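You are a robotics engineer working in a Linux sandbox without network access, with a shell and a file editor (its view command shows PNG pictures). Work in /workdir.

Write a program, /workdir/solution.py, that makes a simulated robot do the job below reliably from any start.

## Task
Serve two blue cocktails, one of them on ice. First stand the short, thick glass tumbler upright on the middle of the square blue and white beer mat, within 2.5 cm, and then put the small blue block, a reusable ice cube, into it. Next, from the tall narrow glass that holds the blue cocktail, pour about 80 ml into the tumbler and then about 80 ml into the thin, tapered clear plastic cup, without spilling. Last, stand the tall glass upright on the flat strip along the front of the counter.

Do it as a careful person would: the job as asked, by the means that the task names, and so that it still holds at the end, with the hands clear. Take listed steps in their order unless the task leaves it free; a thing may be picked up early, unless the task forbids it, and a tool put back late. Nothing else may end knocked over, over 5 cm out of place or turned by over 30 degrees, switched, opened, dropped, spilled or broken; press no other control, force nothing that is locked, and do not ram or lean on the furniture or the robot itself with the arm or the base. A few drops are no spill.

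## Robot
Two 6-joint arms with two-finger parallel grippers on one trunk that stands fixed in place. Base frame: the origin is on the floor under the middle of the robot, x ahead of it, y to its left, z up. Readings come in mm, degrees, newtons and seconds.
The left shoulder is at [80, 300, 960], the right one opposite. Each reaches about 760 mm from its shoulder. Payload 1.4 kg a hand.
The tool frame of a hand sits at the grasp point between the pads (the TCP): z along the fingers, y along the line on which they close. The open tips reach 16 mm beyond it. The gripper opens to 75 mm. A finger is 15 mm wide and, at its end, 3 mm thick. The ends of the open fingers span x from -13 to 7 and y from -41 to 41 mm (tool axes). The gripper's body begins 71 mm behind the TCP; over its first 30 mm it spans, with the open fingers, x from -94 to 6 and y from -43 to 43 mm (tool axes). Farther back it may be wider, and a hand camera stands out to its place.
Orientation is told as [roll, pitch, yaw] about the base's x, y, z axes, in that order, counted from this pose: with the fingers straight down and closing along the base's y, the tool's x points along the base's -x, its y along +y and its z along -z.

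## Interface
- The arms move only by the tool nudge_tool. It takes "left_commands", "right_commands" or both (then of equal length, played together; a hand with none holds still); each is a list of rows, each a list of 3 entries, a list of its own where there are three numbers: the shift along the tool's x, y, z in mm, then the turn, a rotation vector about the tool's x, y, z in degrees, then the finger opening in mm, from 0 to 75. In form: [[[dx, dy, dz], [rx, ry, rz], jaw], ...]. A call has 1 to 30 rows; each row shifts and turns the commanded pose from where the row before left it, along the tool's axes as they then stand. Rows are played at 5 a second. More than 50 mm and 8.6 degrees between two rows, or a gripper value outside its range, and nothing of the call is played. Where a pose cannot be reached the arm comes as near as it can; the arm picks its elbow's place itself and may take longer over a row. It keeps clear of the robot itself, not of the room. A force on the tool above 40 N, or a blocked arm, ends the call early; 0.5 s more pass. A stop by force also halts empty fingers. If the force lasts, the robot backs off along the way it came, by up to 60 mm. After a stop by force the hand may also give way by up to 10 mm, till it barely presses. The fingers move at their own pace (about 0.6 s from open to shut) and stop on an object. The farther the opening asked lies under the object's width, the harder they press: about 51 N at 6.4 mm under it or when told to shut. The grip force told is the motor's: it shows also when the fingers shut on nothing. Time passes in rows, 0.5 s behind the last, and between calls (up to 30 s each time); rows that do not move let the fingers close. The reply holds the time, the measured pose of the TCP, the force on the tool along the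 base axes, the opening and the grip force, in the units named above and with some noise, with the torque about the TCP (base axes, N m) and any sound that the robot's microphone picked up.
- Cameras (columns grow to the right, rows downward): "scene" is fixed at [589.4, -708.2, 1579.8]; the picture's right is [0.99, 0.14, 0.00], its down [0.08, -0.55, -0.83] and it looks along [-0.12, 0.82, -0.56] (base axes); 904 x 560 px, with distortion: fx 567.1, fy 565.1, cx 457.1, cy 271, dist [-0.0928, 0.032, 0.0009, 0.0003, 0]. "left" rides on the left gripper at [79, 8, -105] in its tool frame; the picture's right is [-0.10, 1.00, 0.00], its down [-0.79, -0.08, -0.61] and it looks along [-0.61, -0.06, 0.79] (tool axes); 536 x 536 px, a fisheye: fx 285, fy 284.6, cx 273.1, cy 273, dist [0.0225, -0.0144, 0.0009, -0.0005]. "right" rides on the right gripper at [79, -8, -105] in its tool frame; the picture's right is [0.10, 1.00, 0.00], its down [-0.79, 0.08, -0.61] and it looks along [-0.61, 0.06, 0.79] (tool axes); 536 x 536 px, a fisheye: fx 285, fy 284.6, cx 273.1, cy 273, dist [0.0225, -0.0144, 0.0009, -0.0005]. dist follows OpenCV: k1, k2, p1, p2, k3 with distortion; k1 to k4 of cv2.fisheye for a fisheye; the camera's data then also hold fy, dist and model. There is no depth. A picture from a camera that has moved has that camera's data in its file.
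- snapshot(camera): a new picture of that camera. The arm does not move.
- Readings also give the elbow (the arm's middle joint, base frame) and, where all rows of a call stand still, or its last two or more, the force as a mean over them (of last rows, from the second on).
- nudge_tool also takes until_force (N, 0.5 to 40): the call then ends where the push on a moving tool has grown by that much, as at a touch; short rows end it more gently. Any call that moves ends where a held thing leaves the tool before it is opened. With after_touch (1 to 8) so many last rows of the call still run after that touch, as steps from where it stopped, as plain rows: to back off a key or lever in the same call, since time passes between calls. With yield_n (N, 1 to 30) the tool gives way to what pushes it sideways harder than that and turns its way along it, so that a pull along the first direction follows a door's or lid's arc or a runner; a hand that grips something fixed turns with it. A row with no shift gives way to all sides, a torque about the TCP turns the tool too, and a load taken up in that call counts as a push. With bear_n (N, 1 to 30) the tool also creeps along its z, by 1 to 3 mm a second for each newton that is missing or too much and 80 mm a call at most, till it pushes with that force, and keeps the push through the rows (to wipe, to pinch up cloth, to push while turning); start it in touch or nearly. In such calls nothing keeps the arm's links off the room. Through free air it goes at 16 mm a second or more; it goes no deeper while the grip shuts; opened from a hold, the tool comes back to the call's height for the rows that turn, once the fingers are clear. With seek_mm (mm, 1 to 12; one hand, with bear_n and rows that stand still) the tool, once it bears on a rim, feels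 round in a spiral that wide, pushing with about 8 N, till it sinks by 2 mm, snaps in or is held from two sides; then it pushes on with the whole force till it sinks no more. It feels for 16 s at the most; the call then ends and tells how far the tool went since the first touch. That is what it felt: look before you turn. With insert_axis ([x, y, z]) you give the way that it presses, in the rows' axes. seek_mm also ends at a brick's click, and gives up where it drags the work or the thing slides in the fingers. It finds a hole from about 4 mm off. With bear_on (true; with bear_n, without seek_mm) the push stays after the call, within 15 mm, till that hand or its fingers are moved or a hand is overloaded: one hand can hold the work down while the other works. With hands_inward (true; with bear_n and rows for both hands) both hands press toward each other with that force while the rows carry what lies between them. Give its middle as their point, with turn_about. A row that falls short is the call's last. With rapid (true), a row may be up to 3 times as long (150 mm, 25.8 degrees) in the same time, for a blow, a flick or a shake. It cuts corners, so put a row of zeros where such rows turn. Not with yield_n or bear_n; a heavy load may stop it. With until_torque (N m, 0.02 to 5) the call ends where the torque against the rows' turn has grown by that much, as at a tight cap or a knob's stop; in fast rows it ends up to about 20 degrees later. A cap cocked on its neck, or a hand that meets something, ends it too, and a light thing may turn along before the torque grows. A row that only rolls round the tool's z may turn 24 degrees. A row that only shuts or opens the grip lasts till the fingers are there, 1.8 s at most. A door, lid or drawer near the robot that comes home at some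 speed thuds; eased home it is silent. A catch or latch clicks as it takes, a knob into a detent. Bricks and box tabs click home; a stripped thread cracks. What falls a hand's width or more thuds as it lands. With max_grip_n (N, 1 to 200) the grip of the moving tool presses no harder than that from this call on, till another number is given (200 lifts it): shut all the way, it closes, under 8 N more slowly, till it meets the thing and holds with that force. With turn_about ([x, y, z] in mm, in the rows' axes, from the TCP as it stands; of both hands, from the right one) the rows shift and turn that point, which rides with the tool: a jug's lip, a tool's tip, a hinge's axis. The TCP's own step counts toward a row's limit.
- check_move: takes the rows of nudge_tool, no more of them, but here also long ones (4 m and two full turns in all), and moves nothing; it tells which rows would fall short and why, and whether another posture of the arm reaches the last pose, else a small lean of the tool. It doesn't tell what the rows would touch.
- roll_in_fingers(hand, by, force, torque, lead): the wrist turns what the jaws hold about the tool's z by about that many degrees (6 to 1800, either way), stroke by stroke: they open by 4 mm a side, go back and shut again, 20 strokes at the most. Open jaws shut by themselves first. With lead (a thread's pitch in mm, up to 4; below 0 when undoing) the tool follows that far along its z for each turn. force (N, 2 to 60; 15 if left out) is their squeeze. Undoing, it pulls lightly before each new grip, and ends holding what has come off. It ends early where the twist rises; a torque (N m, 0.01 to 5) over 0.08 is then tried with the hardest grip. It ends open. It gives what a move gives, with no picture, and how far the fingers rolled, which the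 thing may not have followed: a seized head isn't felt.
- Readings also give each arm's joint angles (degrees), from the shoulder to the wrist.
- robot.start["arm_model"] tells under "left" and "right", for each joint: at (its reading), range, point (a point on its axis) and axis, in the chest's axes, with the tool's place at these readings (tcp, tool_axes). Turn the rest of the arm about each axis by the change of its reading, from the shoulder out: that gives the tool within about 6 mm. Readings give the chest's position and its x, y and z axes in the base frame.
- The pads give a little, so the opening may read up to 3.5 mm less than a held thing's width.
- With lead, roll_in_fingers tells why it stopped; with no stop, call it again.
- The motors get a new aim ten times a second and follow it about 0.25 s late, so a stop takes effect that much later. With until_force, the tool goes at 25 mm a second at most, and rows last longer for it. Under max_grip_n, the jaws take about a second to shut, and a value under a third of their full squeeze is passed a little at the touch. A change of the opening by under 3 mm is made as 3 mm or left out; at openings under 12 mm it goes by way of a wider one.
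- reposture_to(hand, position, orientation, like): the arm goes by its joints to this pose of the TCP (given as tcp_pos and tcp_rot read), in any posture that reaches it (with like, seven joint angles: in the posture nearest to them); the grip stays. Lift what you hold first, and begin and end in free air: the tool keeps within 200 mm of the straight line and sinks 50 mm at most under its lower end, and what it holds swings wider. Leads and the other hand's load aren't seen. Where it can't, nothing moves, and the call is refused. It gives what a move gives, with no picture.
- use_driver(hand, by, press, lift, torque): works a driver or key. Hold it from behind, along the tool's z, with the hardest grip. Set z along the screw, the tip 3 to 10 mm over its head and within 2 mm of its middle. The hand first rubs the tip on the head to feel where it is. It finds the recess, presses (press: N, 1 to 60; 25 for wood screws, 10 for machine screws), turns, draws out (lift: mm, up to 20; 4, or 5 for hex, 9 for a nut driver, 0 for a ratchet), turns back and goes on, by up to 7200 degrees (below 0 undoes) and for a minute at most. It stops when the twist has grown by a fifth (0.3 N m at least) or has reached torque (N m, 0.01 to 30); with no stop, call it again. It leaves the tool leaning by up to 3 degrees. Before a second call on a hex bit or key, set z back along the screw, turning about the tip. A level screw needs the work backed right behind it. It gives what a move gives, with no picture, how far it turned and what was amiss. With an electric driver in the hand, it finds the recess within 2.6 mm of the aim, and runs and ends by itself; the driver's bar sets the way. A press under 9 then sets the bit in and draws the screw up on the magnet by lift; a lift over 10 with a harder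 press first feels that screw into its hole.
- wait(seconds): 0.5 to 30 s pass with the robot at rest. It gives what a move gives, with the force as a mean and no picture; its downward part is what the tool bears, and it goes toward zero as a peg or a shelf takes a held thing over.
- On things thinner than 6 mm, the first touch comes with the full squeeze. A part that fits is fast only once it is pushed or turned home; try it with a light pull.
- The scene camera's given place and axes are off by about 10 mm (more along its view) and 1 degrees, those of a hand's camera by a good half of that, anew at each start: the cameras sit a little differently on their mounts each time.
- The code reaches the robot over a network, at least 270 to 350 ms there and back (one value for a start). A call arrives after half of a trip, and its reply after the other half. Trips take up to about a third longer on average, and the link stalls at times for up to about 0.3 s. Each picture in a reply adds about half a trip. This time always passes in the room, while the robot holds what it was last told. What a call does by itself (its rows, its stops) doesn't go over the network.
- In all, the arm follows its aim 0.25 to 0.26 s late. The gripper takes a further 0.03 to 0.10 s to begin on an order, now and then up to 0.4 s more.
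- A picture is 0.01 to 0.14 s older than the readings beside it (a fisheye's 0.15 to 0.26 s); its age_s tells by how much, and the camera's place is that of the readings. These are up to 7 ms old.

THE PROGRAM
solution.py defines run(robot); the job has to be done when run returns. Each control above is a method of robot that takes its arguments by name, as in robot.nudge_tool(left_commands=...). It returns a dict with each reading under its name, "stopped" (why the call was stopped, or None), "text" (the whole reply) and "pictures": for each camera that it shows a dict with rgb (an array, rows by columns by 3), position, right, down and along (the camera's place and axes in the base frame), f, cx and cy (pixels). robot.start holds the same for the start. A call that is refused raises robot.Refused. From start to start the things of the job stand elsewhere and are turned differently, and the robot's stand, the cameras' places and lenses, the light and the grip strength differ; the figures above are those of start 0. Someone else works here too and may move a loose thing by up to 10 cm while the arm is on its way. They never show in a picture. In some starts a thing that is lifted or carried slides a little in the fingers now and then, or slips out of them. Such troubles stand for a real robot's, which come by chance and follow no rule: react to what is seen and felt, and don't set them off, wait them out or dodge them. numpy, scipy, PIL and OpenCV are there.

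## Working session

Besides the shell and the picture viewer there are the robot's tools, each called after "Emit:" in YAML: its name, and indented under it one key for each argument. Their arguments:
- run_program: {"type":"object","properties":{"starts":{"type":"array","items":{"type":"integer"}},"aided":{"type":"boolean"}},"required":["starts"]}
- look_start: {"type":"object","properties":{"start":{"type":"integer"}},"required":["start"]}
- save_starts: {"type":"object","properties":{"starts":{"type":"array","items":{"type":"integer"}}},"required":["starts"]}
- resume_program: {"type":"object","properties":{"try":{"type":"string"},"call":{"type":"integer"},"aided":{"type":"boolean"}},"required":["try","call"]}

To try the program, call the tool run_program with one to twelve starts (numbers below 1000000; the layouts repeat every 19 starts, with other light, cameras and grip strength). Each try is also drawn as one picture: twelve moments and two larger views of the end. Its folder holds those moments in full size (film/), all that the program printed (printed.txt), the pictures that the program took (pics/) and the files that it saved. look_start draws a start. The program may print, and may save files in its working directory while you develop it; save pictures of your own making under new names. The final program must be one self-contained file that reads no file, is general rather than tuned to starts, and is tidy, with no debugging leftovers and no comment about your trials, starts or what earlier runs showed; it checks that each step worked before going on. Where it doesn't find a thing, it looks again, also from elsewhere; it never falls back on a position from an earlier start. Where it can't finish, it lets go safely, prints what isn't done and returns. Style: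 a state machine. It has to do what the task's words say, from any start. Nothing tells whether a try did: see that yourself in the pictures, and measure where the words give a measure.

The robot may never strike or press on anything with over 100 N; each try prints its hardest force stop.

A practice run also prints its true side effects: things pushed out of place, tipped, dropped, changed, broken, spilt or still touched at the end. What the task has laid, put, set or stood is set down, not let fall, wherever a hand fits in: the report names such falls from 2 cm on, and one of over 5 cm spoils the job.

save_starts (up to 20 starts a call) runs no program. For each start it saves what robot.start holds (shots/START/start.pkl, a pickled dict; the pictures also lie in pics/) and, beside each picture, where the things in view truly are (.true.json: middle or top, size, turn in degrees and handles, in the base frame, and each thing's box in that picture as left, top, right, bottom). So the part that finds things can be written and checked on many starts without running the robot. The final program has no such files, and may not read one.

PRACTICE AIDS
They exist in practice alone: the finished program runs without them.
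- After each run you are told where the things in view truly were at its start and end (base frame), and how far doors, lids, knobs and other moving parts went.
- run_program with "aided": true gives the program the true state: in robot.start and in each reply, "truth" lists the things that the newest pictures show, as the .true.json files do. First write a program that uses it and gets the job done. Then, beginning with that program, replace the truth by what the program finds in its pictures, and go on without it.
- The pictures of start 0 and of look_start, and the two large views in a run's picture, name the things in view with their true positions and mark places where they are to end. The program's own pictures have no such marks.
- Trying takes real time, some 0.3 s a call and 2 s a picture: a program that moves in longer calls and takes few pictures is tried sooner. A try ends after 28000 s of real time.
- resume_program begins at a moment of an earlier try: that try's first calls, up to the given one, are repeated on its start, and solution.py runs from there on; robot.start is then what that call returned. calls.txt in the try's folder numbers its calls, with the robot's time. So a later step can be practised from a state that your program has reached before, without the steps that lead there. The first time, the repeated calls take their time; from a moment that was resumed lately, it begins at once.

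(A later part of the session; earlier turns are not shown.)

```bash
cd /workdir && dev/notes.sh 'level|seat glass|GAUGE|TIP|stand_glass|take_glass' runs/012_start12 runs/012_start18 | cut -c1-130; dev/notes.sh '^#(6[0-9]|70) ' runs/012_start6 | cut -c1-150
```

```text
### runs/012_start12
#65 t125 == take_glass
#78 t149 seat glass 0.91 shift [-0.5 -0.3 -3.7] slid 3.8 lean [-0.1 -1.4 0. ]
#83 t161 seat glass 0.86 shift [-1. 0.9 7.8] slid 4.4 lean [-0.5 3.8 0. ]
#83 t161 level (195.24, 0.75) bounds (120, 320) expected None
#85 t165 seat glass 0.87 shift [-0.4 0.1 0.5] slid 5.0 lean [-0.5 4.9 0. ]
#85 t165 level (192.61, 0.69) bounds (120, 320) expected None
#85 t165 GAUGE V 193.9 {'tumbler': 0.0, 'cup': 0.0} lag 1.80
#91 t188 TIP had 71.59 plan -68.0 23.22
#92 t188 seat glass 0.78 shift [-1.8 -0.5 6.1] slid 11.3 lean [-0. 9.1 0. ]
#92 t188 level (156.23, 0.83) bounds (0, (205.92)) expected 160.94
#92 t188 GAUGE V 156.2 {'tumbler': (37.69), 'cup': 0.0} lag 1.28
#96 t196 seat glass 0.78 shift [0.5 -0.2 -0.8] slid 10.4 lean [-0.1 8.4 0. ]
#96 t196 level (155.59, 0.84) bounds ((136.23), (176.23)) expected 156.23
#96 t196 GAUGE V 155.6 {'tumbler': (38.33), 'cup': 0.0} lag 1.28
#102 t219 TIP had 73.95 plan -68.0 23.22
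#103 t219 seat glass 0.80 shift [3. 1. 5.9] slid 15.8 lean [-0.8 11.8 0. ]
#103 t219 level (127.48, 0.89) bounds (0, (167.59)) expected 121.38
#103 t219 GAUGE V 127.5 {'tumbler': (66.44), 'cup': 0.0} lag 1.92
#107 t228 seat glass 0.77 shift [-0. -0.1 1. ] slid 16.9 lean [-0.8 12.1 0. ]
#107 t228 level (127.48, 0.71) bounds ((107.48), (147.48)) expected 127.48
#107 t228 GAUGE V 127.5 {'tumbler': (66.44), 'cup': 0.0} lag 1.92
#113 t249 TIP had 74.59 plan -68.0 23.22
#114 t249 seat glass 0.75 shift [-0. -0. 0.1] slid 17.0 lean [-0.6 12.1 0. ]
#114 t249 level (116.09, 0.75) bounds (0, (139.48)) expected 116.63
#114 t249 GAUGE V 116.1 {'tumbler': (77.83), 'cup': 0.0} lag 1.87
#118 t261 seat glass 0.82 shift [-2. -0. 6.2] slid 23.2 lean [-0.5 16.3 0. ]
#118 t261 level (117.98, 0.75) bounds ((96.09), (136.09)) expected 116.09
#118 t261 GAUGE V 118.0 {'tumbler': (77.83), 'cup': 0.0} lag 1.87
#118 t261 == stand_glass
#122 t273 seat glass 0.84 shift [0.2 0.2 -2.1] slid 21.1 lean [-0.9 14.6 0. ]
#131 t295 == take_glass
#143 t317 seat glass 0.93 shift [-0.9 -0.2 -4.4] slid 4.5 lean [0.2 -0.9 0. ]
#148 t331 seat glass 0.89 shift [-0.2 -0.5 1.1] slid 3.5 lean [0.3 -0.5 0. ]
#148 t331 level (114.83, 0.81) bounds ((97.98), (137.98)) expected 117.98
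#148 t331 GAUGE V 114.8 {'tumbler': (77.83), 'cup': 0.0} lag 1.87
#154 t354 TIP had 80.24 plan 68.0 3.81
#155 t354 seat glass 0.89 shift [2.1 0.2 1.8] slid 1.8 lean [0.5 2.6 -0. ]
#155 t354 level (70.00, 0.91) bounds (0, (126.83)) expected 72.59
#155 t354 GAUGE V 70.0 {'tumbler': (77.83), 'cup': (44.83)} lag 1.57
#159 t364 seat glass 0.87 shift [0.2 0.3 -1.1] slid 2.9 lean [-0.1 1.9 0. ]
#159 t364 level (70.61, 0.84) bounds ((50.00), (90.00)) expected 70.00
#159 t364 GAUGE V 70.6 {'tumbler': (77.83), 'cup': (44.21)} lag 1.57
#165 t388 TIP had 83.86 plan 68.0 3.77
#166 t388 seat glass 0.85 shift [2. -0.2 2.9] slid 3.2 lean [0.4 5.9 -0. ]
#166 t388 level (33.45, 0.78) bounds (0, (82.61)) expected 40.58
#166 t388 GAUGE V 33.5 {'tumbler': (77.83), 'cup': (81.38)} lag 0.60
#166 t388 == stand_glass
#169 t393 seat glass 0.81 shift [0.5 0.1 -0.3] slid 3.8 lean [0.5 5.2 -0. ]
### runs/012_start18
#70 t129 == take_glass
#82 t151 seat glass 0.96 shift [-1.4 0.5 -1.1] slid 1.9 lean [-0.4 -0.8 0. ]
#87 t164 seat glass 0.90 shift [-0.1 -0.4 -0.7] slid 2.3 lean [-0.1 -0.6 0. ]
#87 t164 level (197.21, 0.89) bounds (120, 320) expected None
#89 t168 seat glass 0.83 shift [0.1 0. 0.6] slid 1.8 lean [0.3 -1.1 0. ]
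#89 t168 level (200.49, 0.85) bounds (120, 320) expected None
#89 t168 GAUGE V 198.9 {'tumbler': 0.0, 'cup': 0.0} lag 1.80
#96 t192 TIP had 70.79 plan -68.0 25.97
#97 t192 seat glass 0.87 shift [-0. -0. -0.9] slid 2.5 lean [-0.3 -0.9 0. ]
#97 t192 level (142.12, 0.40) bounds (0, (210.85)) expected 144.99
#99 t196 seat glass 0.83 shift [-0. -0.4 0.5] slid 2.2 lean [0.7 -1.2 0. ]
#99 t196 level (140.84, 0.40) bounds (0, (210.85)) expected 152.54
#101 t200 seat glass 0.82 shift [0.1 0.1 -0.5] slid 2.5 lean [0.8 -1.4 0. ]
#101 t200 level (140.20, 0.55) bounds (0, (210.85)) expected 152.86
#103 t204 seat glass 0.84 shift [-0.2 0.3 -0.4] slid 2.9 lean [-0.1 -1.3 0. ]
#103 t204 level (142.12, 0.53) bounds (0, (210.85)) expected 144.78
#103 t204 GAUGE V 141.2 {'tumbler': (57.68), 'cup': 0.0} lag 1.41
#107 t214 seat glass 0.87 shift [0.1 0.2 0.8] slid 2.2 lean [-0.5 -0.9 0. ]
#107 t214 level (142.12, 0.42) bounds ((121.16), (161.16)) expected 141.16
#107 t214 GAUGE V 142.1 {'tumbler': (56.72), 'cup': 0.0} lag 1.41
#113 t235 TIP had 74.06 plan -68.0 25.98
#114 t235 seat glass 0.85 shift [-0.1 -0. -0.1] slid 2.3 lean [-0.5 -0.7 0. ]
#114 t235 level (118.62, 0.65) bounds (0, (154.12)) expected 115.68
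#114 t235 GAUGE V 118.6 {'tumbler': (80.23), 'cup': 0.0} lag 1.72
#118 t247 seat glass 0.77 shift [0.3 0. 0.2] slid 2.0 lean [-0.5 -0.8 0. ]
#118 t247 level (118.62, 0.66) bounds ((98.62), (138.62)) expected 118.62
#118 t247 GAUGE V 118.6 {'tumbler': (80.23), 'cup': 0.0} lag 1.72
#124 t271 TIP had 79.91 plan 68.0 -0.21
#125 t271 seat glass 0.78 shift [-0.5 -0.4 1.8] slid 1.7 lean [-0.5 -0.5 0. ]
#125 t271 level (20.23, 1.16) bounds (0, (130.62)) expected 66.36
#127 t275 seat glass 0.80 shift [-0.7 -0.5 -5.9] slid 6.2 lean [0.1 -4.5 0. ]
#127 t275 level (54.68, 0.63) bounds (0, (130.62)) expected 49.07
#127 t275 GAUGE V 54.7 {'tumbler': (80.23), 'cup': (63.93)} lag 2.42
#131 t284 seat glass 0.80 shift [0.6 0.8 6. ] slid 1.8 lean [-0.6 -0.1 0. ]
#131 t284 level (62.01, 0.67) bounds ((34.68), (74.68)) expected 54.68
#131 t284 GAUGE V 62.0 {'tumbler': (80.23), 'cup': (56.60)} lag 2.42
#137 t307 TIP had 84.22 plan 68.0 -0.23
#138 t307 seat glass 0.79 shift [0.5 -0.8 -1.2] slid 1.7 lean [-0.3 -0.8 0. ]
#138 t307 level (19.03, 1.17) bounds (0, (74.01)) expected 32.65
#140 t311 seat glass 0.79 shift [-1.1 -0.3 -6.2] slid 7.5 lean [0.4 -3.6 0. ]
#140 t311 level (23.22, 0.84) bounds (0, (74.01)) expected 21.14
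#140 t311 GAUGE V 21.1 {'tumbler': (80.23), 'cup': (97.48)} lag 2.42
#140 t311 == stand_glass
#143 t316 seat glass 0.85 shift [1.2 0.4 5.3] slid 2.2 lean [0.2 -1.1 0. ]
### runs/012_start6
#60 t117 seat cube 1.00 shift [-1.2 0. -0.1] slid 1.2 lean [0. -1.1 0. ]
#61 t120 settled right at [453. 71. 975.] err [0.6 0. -2. ] [-0.1 0.2 -0.1] trim [0.1 -0.8 -0.6 -0. 0.1 -0. ]
#61 t120 holds cube right pitch 52.0 az -9 width 44.4 44.4 foot [30.9 0. 26.3] offsets [-0.3 0.8 0.1 3.9 1.6 1.9 5.5 0.5 3.9]
#61 t120 == lower_cube
#61 t120 -- inspect tumbler
#63 t124 saw right tumbler score 0.97 z 2.7 tilt [0.3 -0.1] d 280 map-true [-5.4 -2.2]
#63 t124 saw right cup score 1.00 z -4.6 tilt [-0.8 0.3] d 361 map-true [-1.9 -4.7]
#63 t124 seat cube 0.67 shift [1.6 -0. 4.3] slid 4.2 lean [0. 3. -0.]
#63 t124 SETBACK the right hand has no free way
#63 t124 == recover
#64 t126 == lower_cube
#64 t126 -- inspect tumbler
#66 t128 saw right tumbler score 0.92 z 3.3 tilt [0.3 -0.2] d 280 map-true [-5. -2.]
#66 t128 saw right cup score 0.97 z -3.4 tilt [-1.2 -0.3] d 361 map-true [-2. -5.]
#66 t128 seat cube 0.67 shift [0.2 -0. -0. ] slid 4.2 lean [0. 2.4 -0. ]
```

```bash
cd /workdir && cat > dev/showseat.py <<'E'
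"""showseat.py run:n,n ...: pictures with the load's outline as found"""
from runv import *
m=module(); ims=[]
for a,(r,h,v,T) in ((a.split(':')[0],x) for a in sys.argv[1:] for x in replay(m,'runs/'+a.split(':')[0],lambda r:str(r['n']) in a.split(':')[1].split(','))):
    v=h.masked(h.in_tool_axes(v),h.width(),None); im=big(v,1); L=h.load
    L2,s=m.SEATS[L.name](v,L)
    for l,col in ((L,(0,255,0)),(L2,(255,0,0))):
        eye=(v.position-l.foot)@l.axes
        P=m.glass_curves(eye[None])[0].reshape(-1,3) if l.name=='glass' else (m.TUMBLER_FLOOR if l.name=='tumbler' else m.CUBE).outline(eye)[0]
        dots(im,v.project(m.posed(P[::3],l.foot,l.axes)),1,col,r=.8)
    ims.append(label(im[::-1,::-1],'%s #%d %.2f'%(a,r['n'],s)))
c=min(len(ims),3); ims+=[0*ims[0]]*(-len(ims)%c)
cv2.imwrite('/tmp/a.png',np.vstack([np.hstack(ims[i:i+c]) for i in range(0,len(ims),c)])[...,::-1])
E
python3 dev/showseat.py 012_start8:33,38 012_start6:63
```

```text
(no output)
```

View /tmp/a.png

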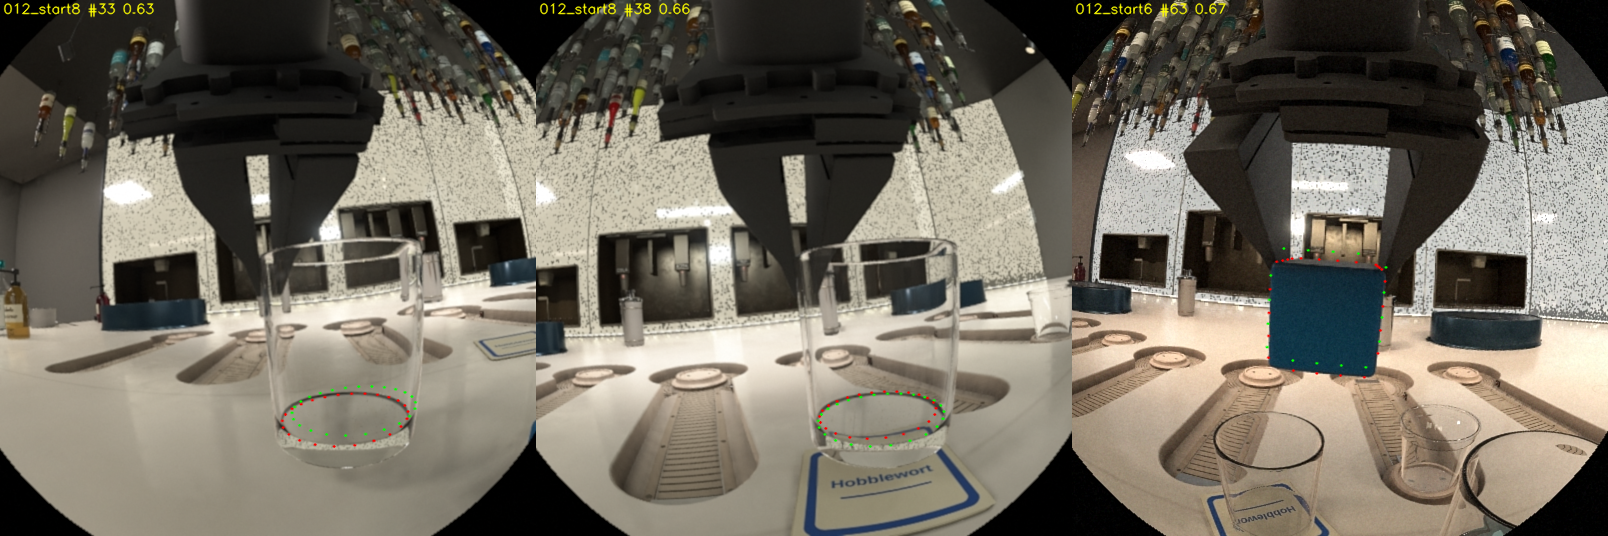

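```bash
cd /workdir && cat > dev/showlev.py <<'E'
"""showlev.py run:n,n ...: the glass with its seat and level as found"""
from runv import *
m=module(); ims=[]
for a,(r,h,v,T) in ((a.split(':')[0],x) for a in sys.argv[1:] for x in replay(m,'runs/'+a.split(':')[0],lambda r:str(r['n']) in a.split(':')[1].split(','))):
    v=h.in_tool_axes(v); im=big(v,2); l,s=m.SEATS['glass'](v,h.load); up=m.UP@h.pose()[1]
    V,sc=m.CloseUp(v).volume(l,up,(0,260),None); eye=(v.position-l.foot)@l.axes
    dots(im,v.project(m.posed(m.glass_curves(eye[None])[0].reshape(-1,3)[::3],l.foot,l.axes)),2,(255,0,0),r=1)
    P=np.concatenate(m.disc_edges(eye,np.interp(V,m.VOLUMES,m.LEVELS),1.35,up@l.axes)); dots(im,v.project(m.posed(P[::3],l.foot,l.axes)),2,(0,255,0),r=1.2)
    c=(2*v.project(m.posed(np.array([[0,0,45.]]),l.foot,l.axes))[0]).astype(int); im=np.pad(im,((300,300),(300,300),(0,0)))[c[1]+60:c[1]+540,c[0]+110:c[0]+490]
    ims.append(label(im[::-1,::-1],'%s #%d seat %.2f V %.0f %.2f'%(a[4:],r['n'],s,V,sc)))
c=min(len(ims),4); ims+=[0*ims[0]]*(-len(ims)%c)
cv2.imwrite('/tmp/a.png',np.vstack([np.hstack(ims[i:i+c]) for i in range(0,len(ims),c)])[...,::-1])
E
python3 dev/showlev.py 012_start18:97,114,118,125,127,131,138,140
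```

```text
(no output)
```

View /tmp/a.png

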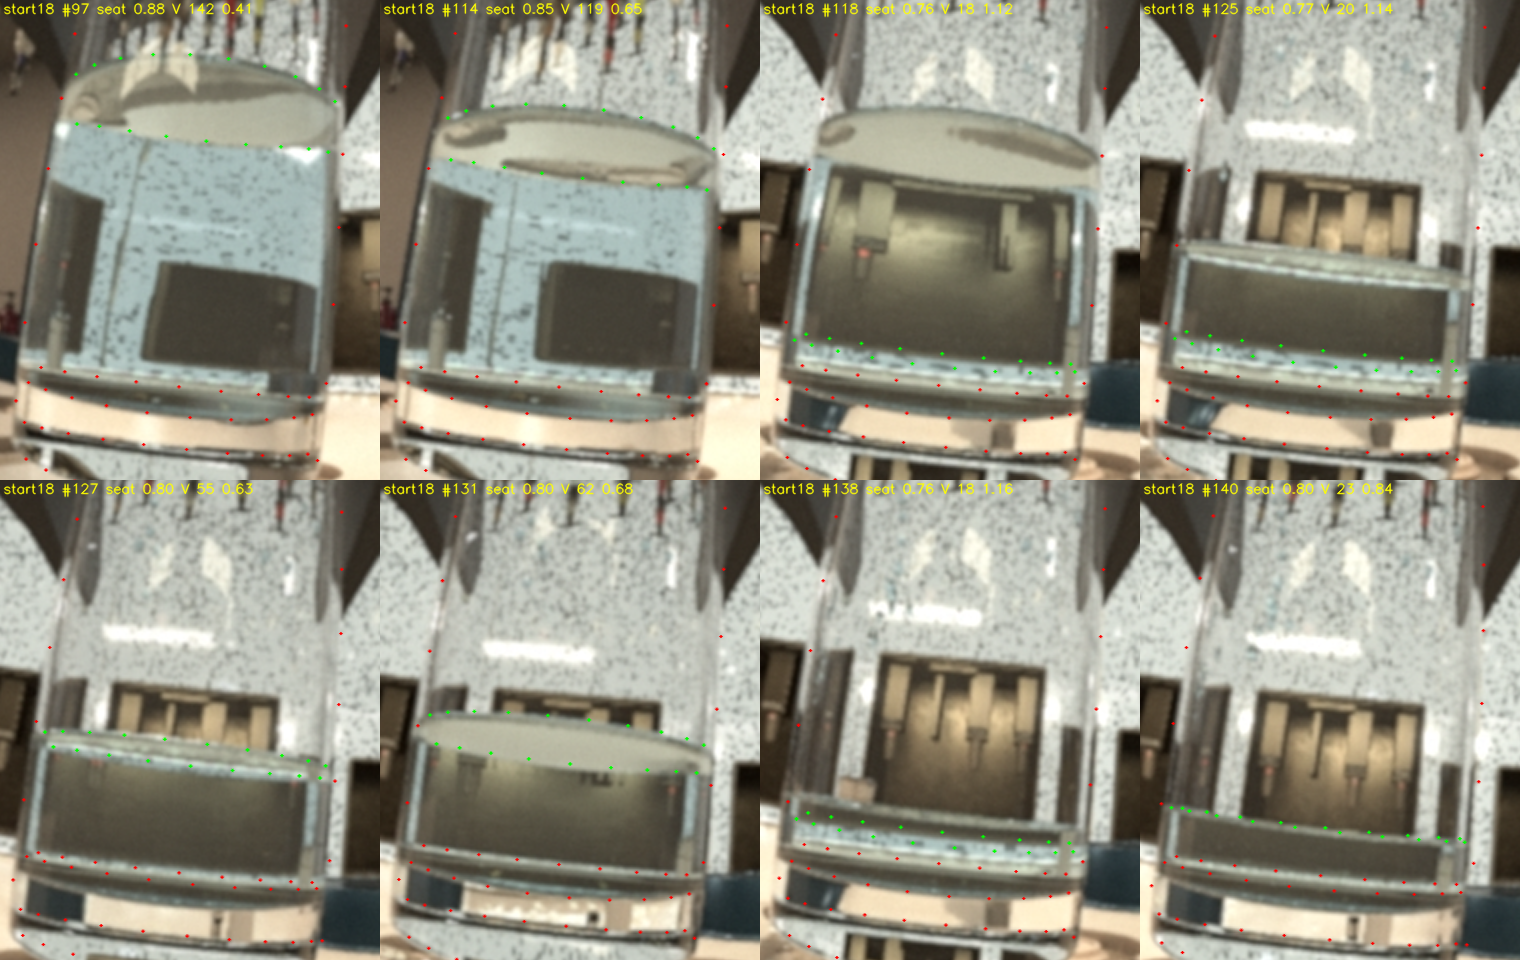

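```bash
cd /workdir && cat > dev/tseat3.py <<'E'
from runv import *
m=module(); k=int(sys.argv[1]); R=sorted(glob.glob('runs/011*')+glob.glob('runs/012*'))[k::2]
for run in R:
  out=[]
  for r,h,v,T in replay(m,run,lambda r:r['call']=='snapshot' and r['kw']['camera']!='scene' and 'gauge' in r['tag']):
    c=m.CloseUp(h.in_tool_axes(v)); L=h.load
    a,sa=c.locate(L,np.array([9,4,1.5,1.5,6])); b,sb=c.locate(L,np.array([.5,.4,.4,.4,.4]))
    d=np.linalg.norm(a.foot-L.foot); e=np.linalg.norm(b.foot-L.foot)
    if d>2.5: out.append('%d: %.0f (%.1f) %.0f/%.0f'%(r['n'],d,e,100*sa,100*sb))
  print(run[5:],' | '.join(out),flush=True)
E
(python3 dev/tseat3.py 0 > /tmp/o0 &  python3 dev/tseat3.py 1 > /tmp/o1; wait); cat /tmp/o0 /tmp/o1
```

```text
011_start1 
011_start13 87: 4 (0.8) 98/90
011_start15 133: 9 (0.6) 49/22 | 135: 10 (0.8) 44/24 | 137: 18 (0.5) 48/25 | 142: 13 (1.6) 48/37 | 144: 11 (0.7) 44/21 | 146: 18 (0.5) 47/25 | 151: 15 (0.7) 47/23 | 153: 11 (0.8) 42/25 | 155: 17 (0.8) 40/23 | 160: 15 (0.6) 46/24 | 162: 12 (0.8) 45/20 | 164: 18 (0.7) 48/26
011_start18 87: 3 (2.0) 90/84
011_start5 103: 6 (0.5) 74/32 | 114: 7 (2.3) 82/58 | 116: 3 (0.6) 79/67 | 127: 10 (0.9) 81/31
011_start8 
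012_start1003 147: 5 (0.8) 76/71 | 160: 5 (1.4) 82/65 | 174: 12 (0.7) 81/22
012_start1029 125: 3 (0.3) 85/84
012_start15 115: 5 (0.3) 90/45 | 135: 7 (0.5) 83/34 | 141: 5 (0.5) 82/30 | 162: 11 (0.5) 88/19
012_start6 107: 3 (0.3) 96/94
011_start12 197: 13 (0.4) 85/30
011_start14 85: 6 (1.9) 91/80 | 109: 3 (0.2) 91/88
011_start16 86: 5 (1.6) 93/86
011_start2 91: 5 (1.9) 90/77
011_start6 108: 5 (0.3) 96/85 | 144: 4 (1.8) 92/86 | 155: 3 (0.6) 88/84
011_start9 87: 8 (0.6) 94/43 | 111: 5 (0.9) 85/80
012_start1017 145: 5 (0.2) 85/33
012_start12 83: 8 (1.2) 86/57 | 92: 6 (0.6) 78/62 | 103: 7 (1.5) 80/45 | 118: 6 (1.3) 82/70 | 155: 3 (0.7) 89/37 | 166: 4 (0.8) 85/37
012_start18 127: 6 (0.1) 80/79 | 131: 6 (0.3) 80/74 | 140: 7 (0.4) 80/77
012_start8 
```

```bash
cd /workdir && cat > dev/tchain.py <<'E'
"""replays the gauging of runs with variants of the seat search: the change of the lag from pour to pour"""
from runv import *
m=module(); k=int(sys.argv[1]); R=[r for r in sorted(glob.glob('runs/011*')+glob.glob('runs/012*')) if r[5:] not in('011_start8','011_start15')][k::2]
def variant(narrow,wide,margin):
    def f(c,L,first):
        if first: return c.locate(L,np.array([9,4,1.5,1.5,6]))
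        b,sb=c.locate(L,np.array(narrow)) if narrow else (None,-1); a,sa=c.locate(L,np.array(wide))
        return (a,sa) if sa>sb+margin else (b,sb)
    return f
V=[variant(None,[9,4,1.5,1.5,6],0),variant([.7,.5,.3,.25,.5],[9,4,1.5,1.5,6],.04),variant([.7,.5,.2,.1,.5],[9,4,.4,.15,6],.04),variant(None,[9,4,.4,.15,6],.04)]
O=[[] for _ in V]; D=[[] for _ in V]
for run in R:
  log=pickle.load(open(run+'/log.pkl','rb')); S=[dict(L=None,lag=None,V=None) for _ in V]; lastn=0
  for r,h,v,T in replay(m,run,lambda r:r['call']=='snapshot' and r['kw']['camera']!='scene' and 'gauge' in r['tag']):
    c=m.CloseUp(h.in_tool_axes(v)); up=m.UP@h.pose()[1]; between=log[lastn:r['n']]; lastn=r['n']
    w=[x for x in between if x['call']=='wait' and 'tip_glass' in x['tag']]; new=any('take_glass' in x['tag'] for x in between)
    if w: keep=h.reading,h.offsets; h.reading=w[0]; h.offsets=w[0]['hands'][h.name]['offsets']; A=h.pose()[1]; h.reading,h.offsets=keep
    Vlog=next((x['volume'] for x in log[r['n']:] if 'gauge' not in x['tag']),None)
    for f,s,o,d in zip(V,S,O,D):
        if new: s['L']=h.load
        before=s['L']; s['L'],sc=f(c,s['L'],new); vol,_=c.volume(s['L'],up,(Vlog-14,Vlog+14),None)
        if w:
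            b=m.brimming_tilt(vol)
            if s['lag'] is not None: o.append(m.capacity(before.tilt(A)-s['lag'])-vol)
            s['lag']=s['L'].tilt(A)-b
        elif s['V'] is not None: d.append(vol-s['V'])
        s['V']=vol
pickle.dump((O,D),open('/tmp/chain%d.pkl'%k,'wb'))
E
(python3 dev/tchain.py 0 &  python3 dev/tchain.py 1; wait); python3 - <<'E'
import pickle,numpy as np
a,b=[pickle.load(open('/tmp/chain%d.pkl'%k,'rb')) for k in (0,1)]
for i in range(len(a[0])):
    o=np.array(a[0][i]+b[0][i]).ravel(); d=np.array(a[1][i]+b[1][i]); print(i,len(o),'pour err mean %.1f rms %.1f max %.1f'%(o.mean(),np.sqrt((o**2).mean()),abs(o).max()),' reread rms %.1f max %.1f'%(np.sqrt((d**2).mean()),abs(d).max()))
E
```

```text
0 57 pour err mean -1.1 rms 7.0 max 21.5  reread rms 2.9 max 13.4
1 57 pour err mean -0.9 rms 6.9 max 21.6  reread rms 2.4 max 11.4
2 57 pour err mean -1.1 rms 7.0 max 21.7  reread rms 2.4 max 11.4
3 57 pour err mean -1.1 rms 6.9 max 20.1  reread rms 3.1 max 16.2
```

```bash
cd /workdir && cat > dev/tcupvol.py <<'E'
from runv import *
m=module(); ims=[]
for run in sys.argv[1:]:
    log=pickle.load(open('runs/'+run+'/log.pkl','rb')); last=max(r['n'] for r in log if 'tip_glass' in r['tag']); best=None
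    for r,h,v,T in replay(m,'runs/'+run,lambda r:r['call']=='snapshot' and r['kw']['camera']!='scene' and r['n']>last):
        p=r['next']['places']['cup']; px=v.project(p[:3]+m.CUP.hull()); d=np.linalg.norm(v.position-p[:3])
        S=m.find(v,m.CUP,m.around(p,20),m.CUP.lifts,30,p) if v.sees(px).mean()>.8 else []
        if S and S[0].score>.6 and (best is None or d<best[0]): best=d,v,S[0],r['n']
    if not best: print(run,'no view'); continue
    d,v,s,n=best; top=s.place[:3]+75*m.UP; fr=m.turn([*s.tilt,0])
    # a virtual level camera aimed at the cup's axis
    fwd=m.unit(top-37*m.UP-v.position); right=m.unit(np.cross(fwd,m.UP)); upv=np.cross(right,fwd); dist=np.linalg.norm(top-37*m.UP-v.position)
    a,b=np.meshgrid(np.arange(-50,50,.25),np.arange(60,-60,-.25)); P=top-37*m.UP+a[...,None]*right+b[...,None]*upv
    px=v.project(P).astype(np.float32); im=np.clip(cv2.remap(v.rgb,px,None,cv2.INTER_CUBIC),0,255).astype(np.uint8)
    def to(W):
        q=W-v.position; q=q*dist/(q@fwd)[:,None]; return np.stack([(q@right+50)*4,(60-q@upv)*4],1)
    for z,col in ((0,(255,0,0)),(20,(0,255,0)),(30,(255,255,0)),(75,(255,0,0))):
        rad=np.interp(z,[0,75],[float(os.environ.get('RB',28)),40]); dots(im,to(top+(rad*m.heading(np.arange(24)*15.)+(z-75)*m.UP)@fr.T),1,col,1)
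    E=open('runs/'+run+'/notes.txt').read().split('END')[-1].split('cup')[1]; import re
    ims.append(label(im,'%s #%d d%.0f cup %s'%(run,n,d,re.findall(r'\d+\.\d',E)[0])))
c=min(len(ims),4); ims+=[0*ims[0]]*(-len(ims)%c)
cv2.imwrite('/tmp/a.png',np.vstack([np.hstack(ims[i:i+c]) for i in range(0,len(ims),c)])[...,::-1])
E
python3 dev/tcupvol.py 012_start18 012_start6 012_start8 012_start15 012_start1029 011_start9 012_start12 012_start1017
```

```text
012_start1029 no view
011_start9 no view
012_start12 no view
```

View /tmp/a.png

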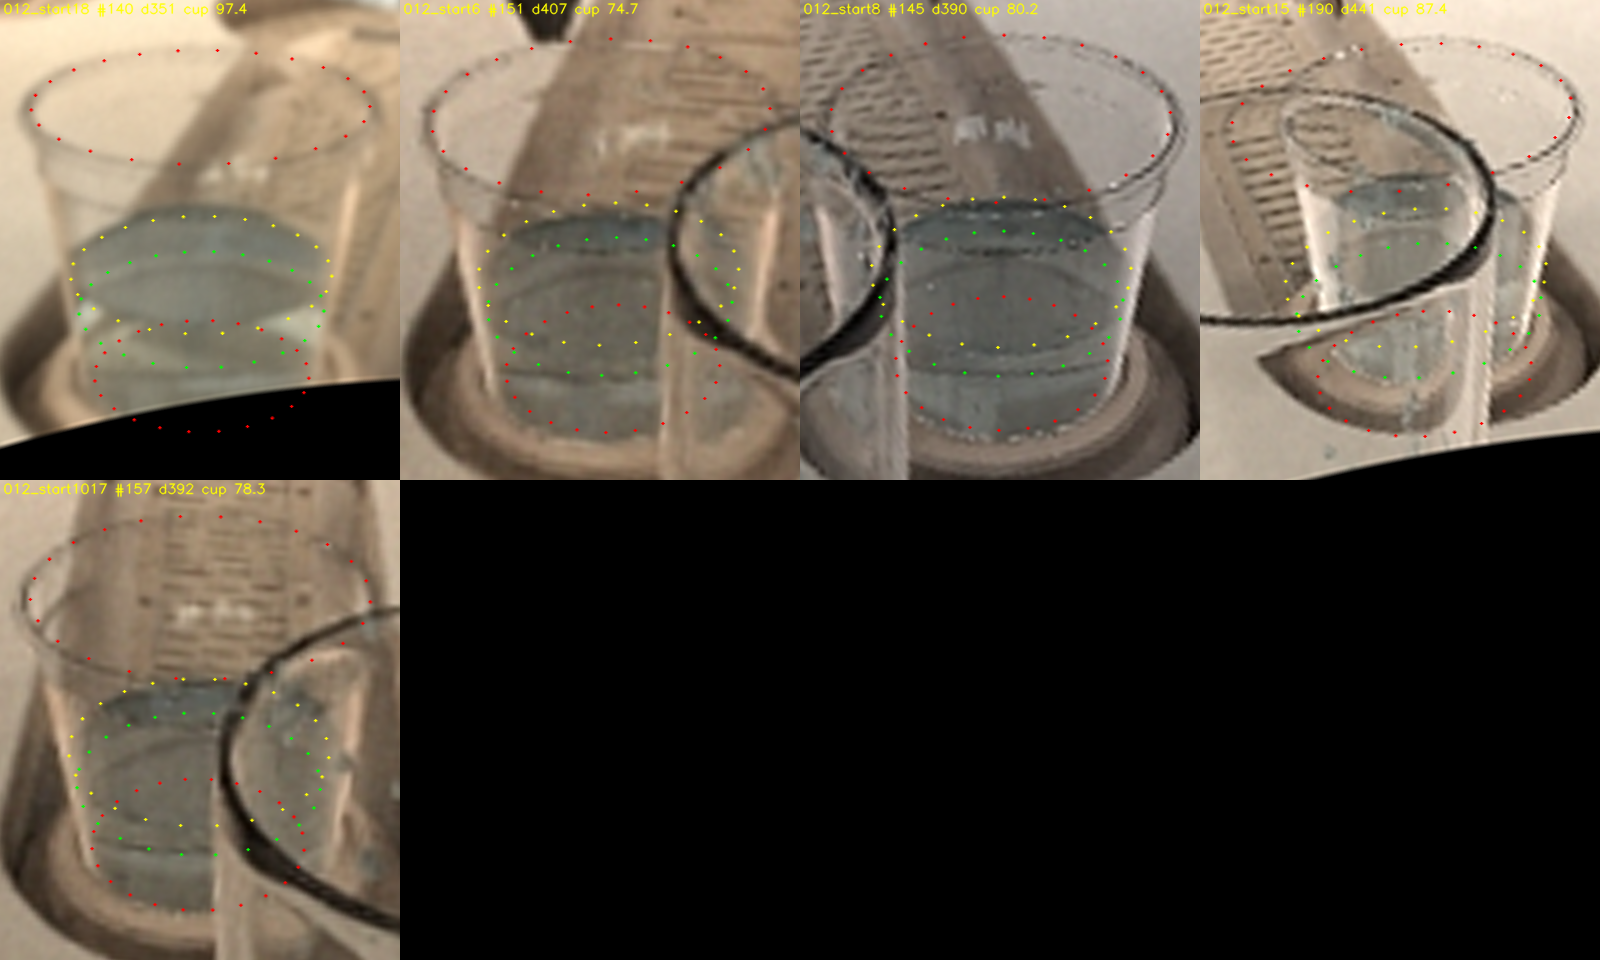

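```bash
cd /workdir && python3 - <<'E'
def sub(f,a,b):
    s=open('src/'+f).read(); assert s.count(a)==1,(f,a,s.count(a)); open('src/'+f,'w').write(s.replace(a,b))
sub('i_level.py','''    close_up, found = CloseUp(view), []
    for slide in (0, 22, 44):
        guess = load._replace(foot=load.foot - slide * load.axes[:, 2])
        found.append(close_up.locate(guess, np.array([9, 4, 1.5, 1.5, 6])))
        if found[-1][1] > 0.7:
            break
    return max(found, key=lambda located: located[1])
''','''    close_up = CloseUp(view)
    best, best_score = close_up.locate(load, np.array([0.7, 0.5, 0.3, 0.25, 0.5]))
    for slide in (0, 22, 44):
        guess = load._replace(foot=load.foot - slide * load.axes[:, 2])
        found, score = close_up.locate(guess, np.array([9, 4, 1.5, 1.5, 6]))
        if score > best_score + 0.04:   # edges behind the glass can mimic a small slide
            best, best_score = found, score
        if best_score > 0.7:
            break
    return best, best_score
''')
sub('k_job.py','''        tilt = max(self.crew.hand.load.tilt(self.tipped) - self.lag, 1)
        return (0, self.volume + 12), min(self.volume, capacity(tilt))
''','''        left = min(self.volume, capacity(max(self.crew.hand.load.tilt(self.tipped) - self.lag, 1)))
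        return (left - 28, self.volume + 12), left
''')
sub('k_job.py','''        trim, self.tipped = hand.trim, hand.pose()[1]
''','''        trim = hand.trim
''')
sub('k_job.py','''            self.tipped = hand.pose()[1]
        finally:
''','''        finally:
            self.tipped = hand.pose()[1]
''')
sub('k_job.py','(28 if served < 25 else 0)','(28 if served < 25 else 1)')
sub('h_plan.py','''            reached = np.flatnonzero(eases.min(1) > min(1, eases[0, 0] - 0.5))
''','''            reached = np.flatnonzero(eases.min(1) > min(1.5, eases[0, 0], max(eases[0, -1], -1)) - 0.5)
''')
E
cd dev && (python3 fake.py 1 > /tmp/o0 & python3 fake.py 2 > /tmp/o1; wait); cat /tmp/o0 /tmp/o1 | grep -v 'setbacks 0' | cut -c1-330
```

```text
(no output)
```

```bash
cd /workdir && python3 - <<'E'
def sub(f,a,b):
    s=open(f).read(); assert s.count(a)==1,(f,a,s.count(a)); open(f,'w').write(s.replace(a,b))
sub('src/i_level.py','(VOLUMES < bounds[1])','(VOLUMES < max(bounds[1], 25))')
sub('src/f_hand.py','''        return bool(self.load) and self.width() < max(self.load.width - 5, 0.4 * self.load.width)
''','''        load = self.load
        return bool(load) and not max(load.width - 5, 0.4 * load.width) < self.width() < load.width + 5
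''')
s=open('src/j_crew.py').read(); a=s.index('    def pick('); b=s.index('        hand.load = grasp.load._replace')
open('src/j_crew.py','w').write(s[:a]+'''    def pick(self, name, onward):
        """Takes a thing and lifts it, with a grasp from which the job can go on (see Planner.grasp)."""
        grasp, world = self.approach(name, onward), self.world
        hand, (narrowest, widest) = grasp.hand, self.HELD_WIDTHS[name]
        try:
            hand.move([grasp.pose], speed=60.0)
            hand.settle(tries=2)
            position, axes = hand.pose()
            width = hand.grip(0.0)
            if not narrowest < width < widest:
                raise Setback(f"the fingers missed the {name}")
        except Setback:
            hand.grip(OPENINGS[name])
            hand.move([grasp.ready], speed=60.0)
            raise
        foot = (world.places[name][:3] - position) @ axes
        foot[1] = grasp.load.foot[1]
'''+s[b:])
sub('src/k_job.py','''        for share in (0.5, 1.0):
            hand.move([raised(hover, -share * depth)], speed=35.0)
            crew.check_hold()
            if hand.error()[0][2] < -12:
                hand.move([raised(hover, 6)], speed=40.0)
                raise Setback("the cube caught on the rim")
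            hand.settle(2.0, 2.0, tries=int(share < 1))
        hand.grip(opening)
        crew.unload()
        hand.move([raised(hover, 6)], speed=60.0, weight=0.0, trim=np.zeros(6))
        hand.grip(OPENINGS["cube"])
        return self.check_ice
''','''        try:
            for share, tries in ((0.5, 1), (1.0, 0)):
                hand.move([raised(hover, -share * depth)], speed=35.0)
                crew.check_hold()
                if hand.error()[0][2] < -12:
                    raise Setback("the cube caught on the rim")
                hand.settle(2.0, 2.0, tries)
            hand.grip(opening)
            crew.unload()
        finally:
            hand.move([raised(hover, 6)], speed=60.0, weight=0.0, trim=np.zeros(6))
        hand.grip(OPENINGS["cube"])
        return self.check_ice
''')
sub('src/k_job.py','''        if self.off_mat():
            return self.take_tumbler
        if not self.iced:
''','''        if not self.iced and "cube" not in self.world.places:
            return self.check_ice
        if self.off_mat():
            return self.take_tumbler
        if not self.iced:
''')
sub('src/k_job.py','''            self.world.forget(name)
            crew.unload()
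            hand.move([raised(hand.aim, 40)], speed=60.0, weight=0.0, trim=np.zeros(6))
            hand.grip(OPENINGS[name])
            if name == "cube" and flat_distance(hand.aim[0], self.world.top("tumbler")) < 70:
                return self.check_ice
''','''            if name != "cube":   # the cube is first sought in the tumbler
                self.world.forget(name)
            crew.unload()
            hand.move([raised(hand.aim, 40)], speed=60.0, weight=0.0, trim=np.zeros(6))
            hand.grip(OPENINGS[name])
''')
E
cat > dev/fuzz.py <<'E'
"""dry run with injected troubles"""
import sys; sys.path.insert(0,'/workdir/dev')
from truepose import *
from scipy.spatial.transform import Rotation as Ro
import traceback,io,contextlib
def dry(s,seed,P=1.0):
    rng=np.random.default_rng(seed); m=module(); d,T=shot(s); TR={n:tplace(T[NM[n]]) for n in m.SHAPES}; ev=[]; S=dict(held=None,iced=False,V=200.,got={'tumbler':0,'cup':0})
    def chance(p,what):
        if rng.random()<p*P: ev.append(what); print('  !',what); return True
    def drop(H):
        n=S['held']; S['held']=None; p,A=H.pose(); f=p+A@H.load.foot if H.load else TR[n]
        if n=='cube' and m.flat_distance(f,TR['tumbler'])<20: S['iced']=True
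        TR[n]=np.r_[f[:2],TR[n][2:]]
    class R:
        class Refused(Exception): pass
        start=d; t=0; hold=0
        def __init__(s): s.r=dict(d); s.P={h:(np.array(d[h+'_tcp_pos']),Ro.from_euler('xyz',d[h+'_tcp_rot'],degrees=True).as_matrix()@m.FINGERS_DOWN) for h in('left','right')}
        def reposture_to(s,hand,position,orientation,like):
            s.P[hand]=np.array(position),Ro.from_euler('xyz',orientation,degrees=True).as_matrix()@m.FINGERS_DOWN; s.r=dict(s.r,stopped=None); return s.r
        def nudge_tool(s,**kw):
            (k,rows),=kw.items(); h=k[:-9]; p,A=s.P[h]; assert 1<=len(rows)<=30; H=J.crew.hands[h=='right']; stop=None
            if chance(.012,'stop'): rows=rows[:rng.integers(1,len(rows)+1)]; stop='blocked'
            for a,b,w in rows:
                assert np.linalg.norm(a)<50 and np.linalg.norm(b)<8.6,(a,b); p=p+A@a; A=A@m.turn(b)
            s.P[h]=p,A; s.t+=len(rows)*.2+.8; s.r=dict(s.r,stopped=stop,time=s.t)
            if H.load: p,A=H.arm.pose(H.arm.posture(p,A)[0]+H.arm.give(p,A,H.weight,H.centre))
            s.r[h+'_tcp_pos']=p; s.r[h+'_tcp_rot']=Ro.from_matrix(A@m.FINGERS_DOWN).as_euler('xyz',degrees=True)
            if w<1 and s.r[h+'_grip_width']>20 and not S['held']:
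                n=min(('tumbler','cube','glass'),key=lambda n:np.linalg.norm(TR[n][:3]+(m.SHAPES[n].height-10-50*(n=='glass'))*m.UP-p))
                if m.flat_distance(TR[n],p)<55 and not chance(.05,'miss'): S['held']=n; s.hold={'tumbler':6,'cube':43,'glass':61}[n]
            elif S['held'] and H is J.crew.hand and (w>1 or (H.pose()[0][2]<1030 or S['held']=='cube') and chance(.03,'slip '+S['held'])): drop(H)
            s.r[h+'_grip_width']=s.hold if S['held'] and H is J.crew.hand else w
            if not S['held'] and chance(.01,'moved'):
                for _ in range(100):
                    n=rng.choice(['mat','cube','glass','tumbler']); q=TR[n]+np.r_[rng.uniform(30,100)*m.heading(rng.uniform(0,360)),0]
                    if n=='mat' and m.flat_distance(TR[n],TR['tumbler'])<60 or m.flat_distance(TR[n],p)<130: continue
                    if TR['cup'][0]-295<q[0]<TR['cup'][0]-75 and all(m.flat_distance(q,TR[o])>m.SHAPES[n].radius+m.SHAPES[o].radius+15 for o in TR if o!=n): TR[n]=q; ev[-1]+=' '+n; break
            return s.r
        def wait(s,seconds): s.t+=seconds; return s.r
    r=R(); J=m.Job(r); W=J.world
    def spot(c,v,n,region,*a):
        if n==S['held'] or n=='cube' and S['iced'] or not np.all((region[0]<TR[n][:2])&(TR[n][:2]<region[1])) or rng.random()<.3*P: return False
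        W.put(n,TR[n],5); return True
    m.Crew.spot=spot; m.Hand.calibrate=lambda h:True; m.Hand.look=lambda h:h.blank; m.SceneCamera.look=lambda s:None
    m.Shape.candidates=lambda sh,*a:[TR[n] for n in TR if m.SHAPES[n] is sh]; m.Cube.candidates=m.Shape.candidates
    def seat(c,v):
        if chance(.03,'slid '+c.hand.load.name) and c.hand.load.name=='glass': c.hand.load=c.hand.load._replace(foot=c.hand.load.foot-rng.uniform(5,30)*c.hand.load.axes[:,2])
        return rng.random()>.2*P
    m.Crew.find_seat=seat
    class CU:
        def __init__(s,v): pass
        def locate(s,l,*a): return l,float(m.flat_distance(TR['glass'],W.places['glass'])<15)
        def volume(s,l,*a): return S['V']+rng.normal()*2,float(rng.random()>.2*P)
    m.CloseUp=CU; m.fit=lambda *a:m.Sighting(0,0,0,1); m.sample=lambda *a:np.full(27,float(S['iced'])); m.View.project=lambda v,p:np.full(p.shape[:-1]+(2,),260.)
    mv=m.Hand.move
    def mv2(h,*a,**k):
        try: mv(h,*a,**k)
        finally:
            if S['held']=='glass' and h.load:
                v=min(S['V'],m.capacity(max(h.load.tilt(h.aim[1])-2.5,1)))
                if v<S['V']: S['got'][J.pour.target]+=S['V']-v; S['V']=v
        r.r[h.name+'_tcp_pos']=h.aim[0]; r.r[h.name+'_tcp_rot']=Ro.from_matrix(h.aim[1]@m.FINGERS_DOWN).as_euler('xyz',degrees=True)
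    m.Hand.move=mv2; steps=[]
    for n in 'prepare survey take_tumbler place_tumbler take_cube lower_cube check_ice take_glass aim_pour gauge_glass tip_glass stand_glass finish recover give_up'.split():
        setattr(m.Job,n,(lambda f,n:lambda j:(steps.append(n),print(n),f(j))[2])(getattr(m.Job,n),n))
    out=io.StringIO()
    try:
        with contextlib.redirect_stdout(out): J.run()
    except Exception: print(s,seed,'CRASH',traceback.format_exc().splitlines()[-1],steps[-4:],ev[-3:],[l.split()[-1] for l in traceback.format_exc().splitlines() if 'built' in l])
    else:
        ok=S['iced'] and not S['held'] and m.flat_distance(TR['tumbler'],TR['mat'])<25 and all(68<v<95 for v in S['got'].values()) and 'Not done' not in out.getvalue()
        if not ok: print(s,seed,'FAIL',len(steps),S['iced'],S['held'],'%.0f'%m.flat_distance(TR['tumbler'],TR['mat']),{k:round(v) for k,v in S['got'].items()},'events',len(ev),'setbacks',out.getvalue().count('Setback'),[l[9:45] for l in out.getvalue().splitlines() if l.startswith('Setback')][-2:])
    if os.environ.get('V'): print(out.getvalue().replace('\n','; '))
if __name__=='__main__':
    for seed in range(int(sys.argv[1]),int(sys.argv[2])): dry(seed%19,seed,float(os.environ.get('P',.6)))
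E
cd dev && (python3 fuzz.py 0 40 > /tmp/o0 2>&1 & python3 fuzz.py 40 80 > /tmp/o1 2>&1; wait); cat /tmp/o0 /tmp/o1 | cut -c1-260 | head -40
```

```text
9 9 FAIL 27 False None 0 {'tumbler': 0, 'cup': 0} events 2 setbacks 10 ['no room can be made with the cube', 'no room can be made with the cube']
15 34 CRASH AssertionError: ([62.111686189854765, 1.0630836829455752, 31.114521354319194], [-0.5949097819139105, 12.307012485153898, 0.7704564896702263]) ['take_cube', 'take_cube', 'lower_cube', 'recover'] ['stop', 'slip cube'] ['run', 'recover', 'move', 'play
12 50 CRASH AssertionError: ([28.730627639432743, 0.001236168591333952, 34.1654682606506], [-0.0012523346003239537, 9.122950756795943, 0.000723035718613012]) ['place_tumbler', 'take_cube', 'lower_cube', 'recover'] ['moved glass', 'slip cube'] ['run', 'recover'
18 56 CRASH AssertionError: ([60.17162810996979, -0.0010666196391062165, 30.471184785885722], [0.0005745952511952648, 11.404579217366194, -0.0007354483836623331]) ['recover', 'take_cube', 'lower_cube', 'recover'] ['stop', 'slip cube'] ['run', 'recover', 'move'
1 58 CRASH AssertionError: ([-36.78659027515092, 3.8073112446924484, -54.67935367184788], [0.2324675444132797, -12.914160379181439, 1.3274075914704895]) ['take_cube', 'lower_cube', 'recover', 'check_ice'] ['slip cube'] ['run', 'check_ice', 'inspect', 'go', 'mo
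8 65 CRASH AssertionError: ([64.2219610343208, 0.00016727129269695828, 29.30485914273637], [-7.514025248721171e-05, 11.999999999379334, 9.617513740213698e-05]) ['place_tumbler', 'take_cube', 'lower_cube', 'recover'] ['slip cube'] ['run', 'recover', 'move', 'pl
10 67 CRASH AssertionError: ([-42.97497605442661, 11.154111801303381, -52.85978364836203], [-1.09686480118874, -14.65198831160759, -2.1993170271082634]) ['take_cube', 'lower_cube', 'recover', 'check_ice'] ['slip cube'] ['run', 'check_ice', 'inspect', 'go', 'mo
12 69 CRASH AssertionError: ([28.730627639435834, 0.001236168591360556, 34.165468260653164], [-0.0012523346003231889, 9.122950756796735, 0.0007230357186093994]) ['survey', 'take_cube', 'lower_cube', 'recover'] ['slip cube', 'slip cube'] ['run', 'recover', 'mov
```

```bash
cd /workdir && python3 - <<'E'
def sub(f,a,b):
    s=open(f).read(); assert s.count(a)==1,(f,a,s.count(a)); open(f,'w').write(s.replace(a,b))
sub('src/e_arm.py','''    def pose(self, angles):
''','''    def within_range(self, angles):
        """The nearest angles that the arm can take. Too straight an elbow is bent at the cost of reach alone."""
        missing = np.maximum(self.limits[2, 0] - angles[..., 2:3], 0)
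        return np.clip(angles + missing * [0, -0.5, 1, -0.5, 0, 0], *self.limits.T)

    def pose(self, angles):
''')
sub('src/f_hand.py','self.arm.pose(np.clip(angles, *self.arm.limits.T))','self.arm.pose(self.arm.within_range(angles))')
sub('src/f_hand.py','''        rows = []
        for position, frame in zip(positions, axes):
            last, last_frame = self.command
            rows.append([((position - last) @ last_frame).tolist(), turn_vector(last_frame.T @ frame).tolist(),
                         float(self.opening)])
            self.command = position, frame
        self.reading = self.robot.nudge_tool(**{self.name + "_commands": rows})
''','''        poses = [self.command, *zip(positions, axes)]
        rows = [[((b[0] - a[0]) @ a[1]).tolist(), turn_vector(a[1].T @ b[1]).tolist(), float(self.opening)]
                for a, b in zip(poses, poses[1:])]
        self.reading = self.robot.nudge_tool(**{self.name + "_commands": rows})
        self.command = poses[-1]
''')
sub('src/k_job.py','hand.move([raised(hand.aim, 40)], speed=60.0','hand.move([self.planner.above(hand, hand.aim, 40)], speed=60.0')
sub('dev/fuzz.py',"    if os.environ.get('V'): print(out.getvalue().replace('\\n','; '))","    if os.environ.get('V'): print(out.getvalue().replace('\\n','; ')[:1500],ev,{n:TR[n].round() for n in TR})")
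E
cd dev; V=1 python3 fuzz.py 9 10; (python3 fuzz.py 30 130 > /tmp/o0 2>&1 & python3 fuzz.py 130 230 > /tmp/o1 2>&1; wait); cat /tmp/o0 /tmp/o1 | cut -c1-260 | head -40
```

```text
9 9 FAIL 27 False None 0 {'tumbler': 0, 'cup': 0} events 2 setbacks 10 ['no room can be made with the cube', 'no room can be made with the cube']
prepare; survey;   ! moved; take_tumbler; place_tumbler; take_cube; lower_cube;   ! slip cube; Setback: the cube slipped out; recover; check_ice; survey; take_cube; Setback: the cube can't be taken; recover; take_cube; Setback: the cube can't be taken; recover; take_cube; Setback: the cube can't be taken; recover; take_cube; Setback: the cube can't be taken; recover; take_cube; Setback: no room can be made with the cube; recover; take_cube; Setback: no room can be made with the cube; recover; take_cube; Setback: no room can be made with the cube; recover; take_cube; Setback: no room can be made with the cube; recover; take_cube; Setback: no room can be made with the cube; give_up; Not done: putting the ice cube into the tumbler; Not done: pouring into the tumbler; Not done: pouring into the cup; Not done: standing the tall glass on the strip;  ['moved tumbler', 'slip cube'] {'mat': array([ 528.,  -72.,  900., -103.]), 'cube': array([470., -77., 900.,  -4.]), 'glass': array([ 589., -229.,  900.,  127.]), 'tumbler': array([528., -72., 900.,   1.]), 'cup': array([ 700., -255.,  895.,  -90.])}
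18 113 FAIL 27 False None 0 {'tumbler': 0, 'cup': 0} events 2 setbacks 10 ['no room can be made with the cube', 'no room can be made with the cube']
7 197 FAIL 33 True None 0 {'tumbler': 96, 'cup': 79} events 4 setbacks 3 ['the glass slipped out', 'the right hand was stopped: blocked']
```

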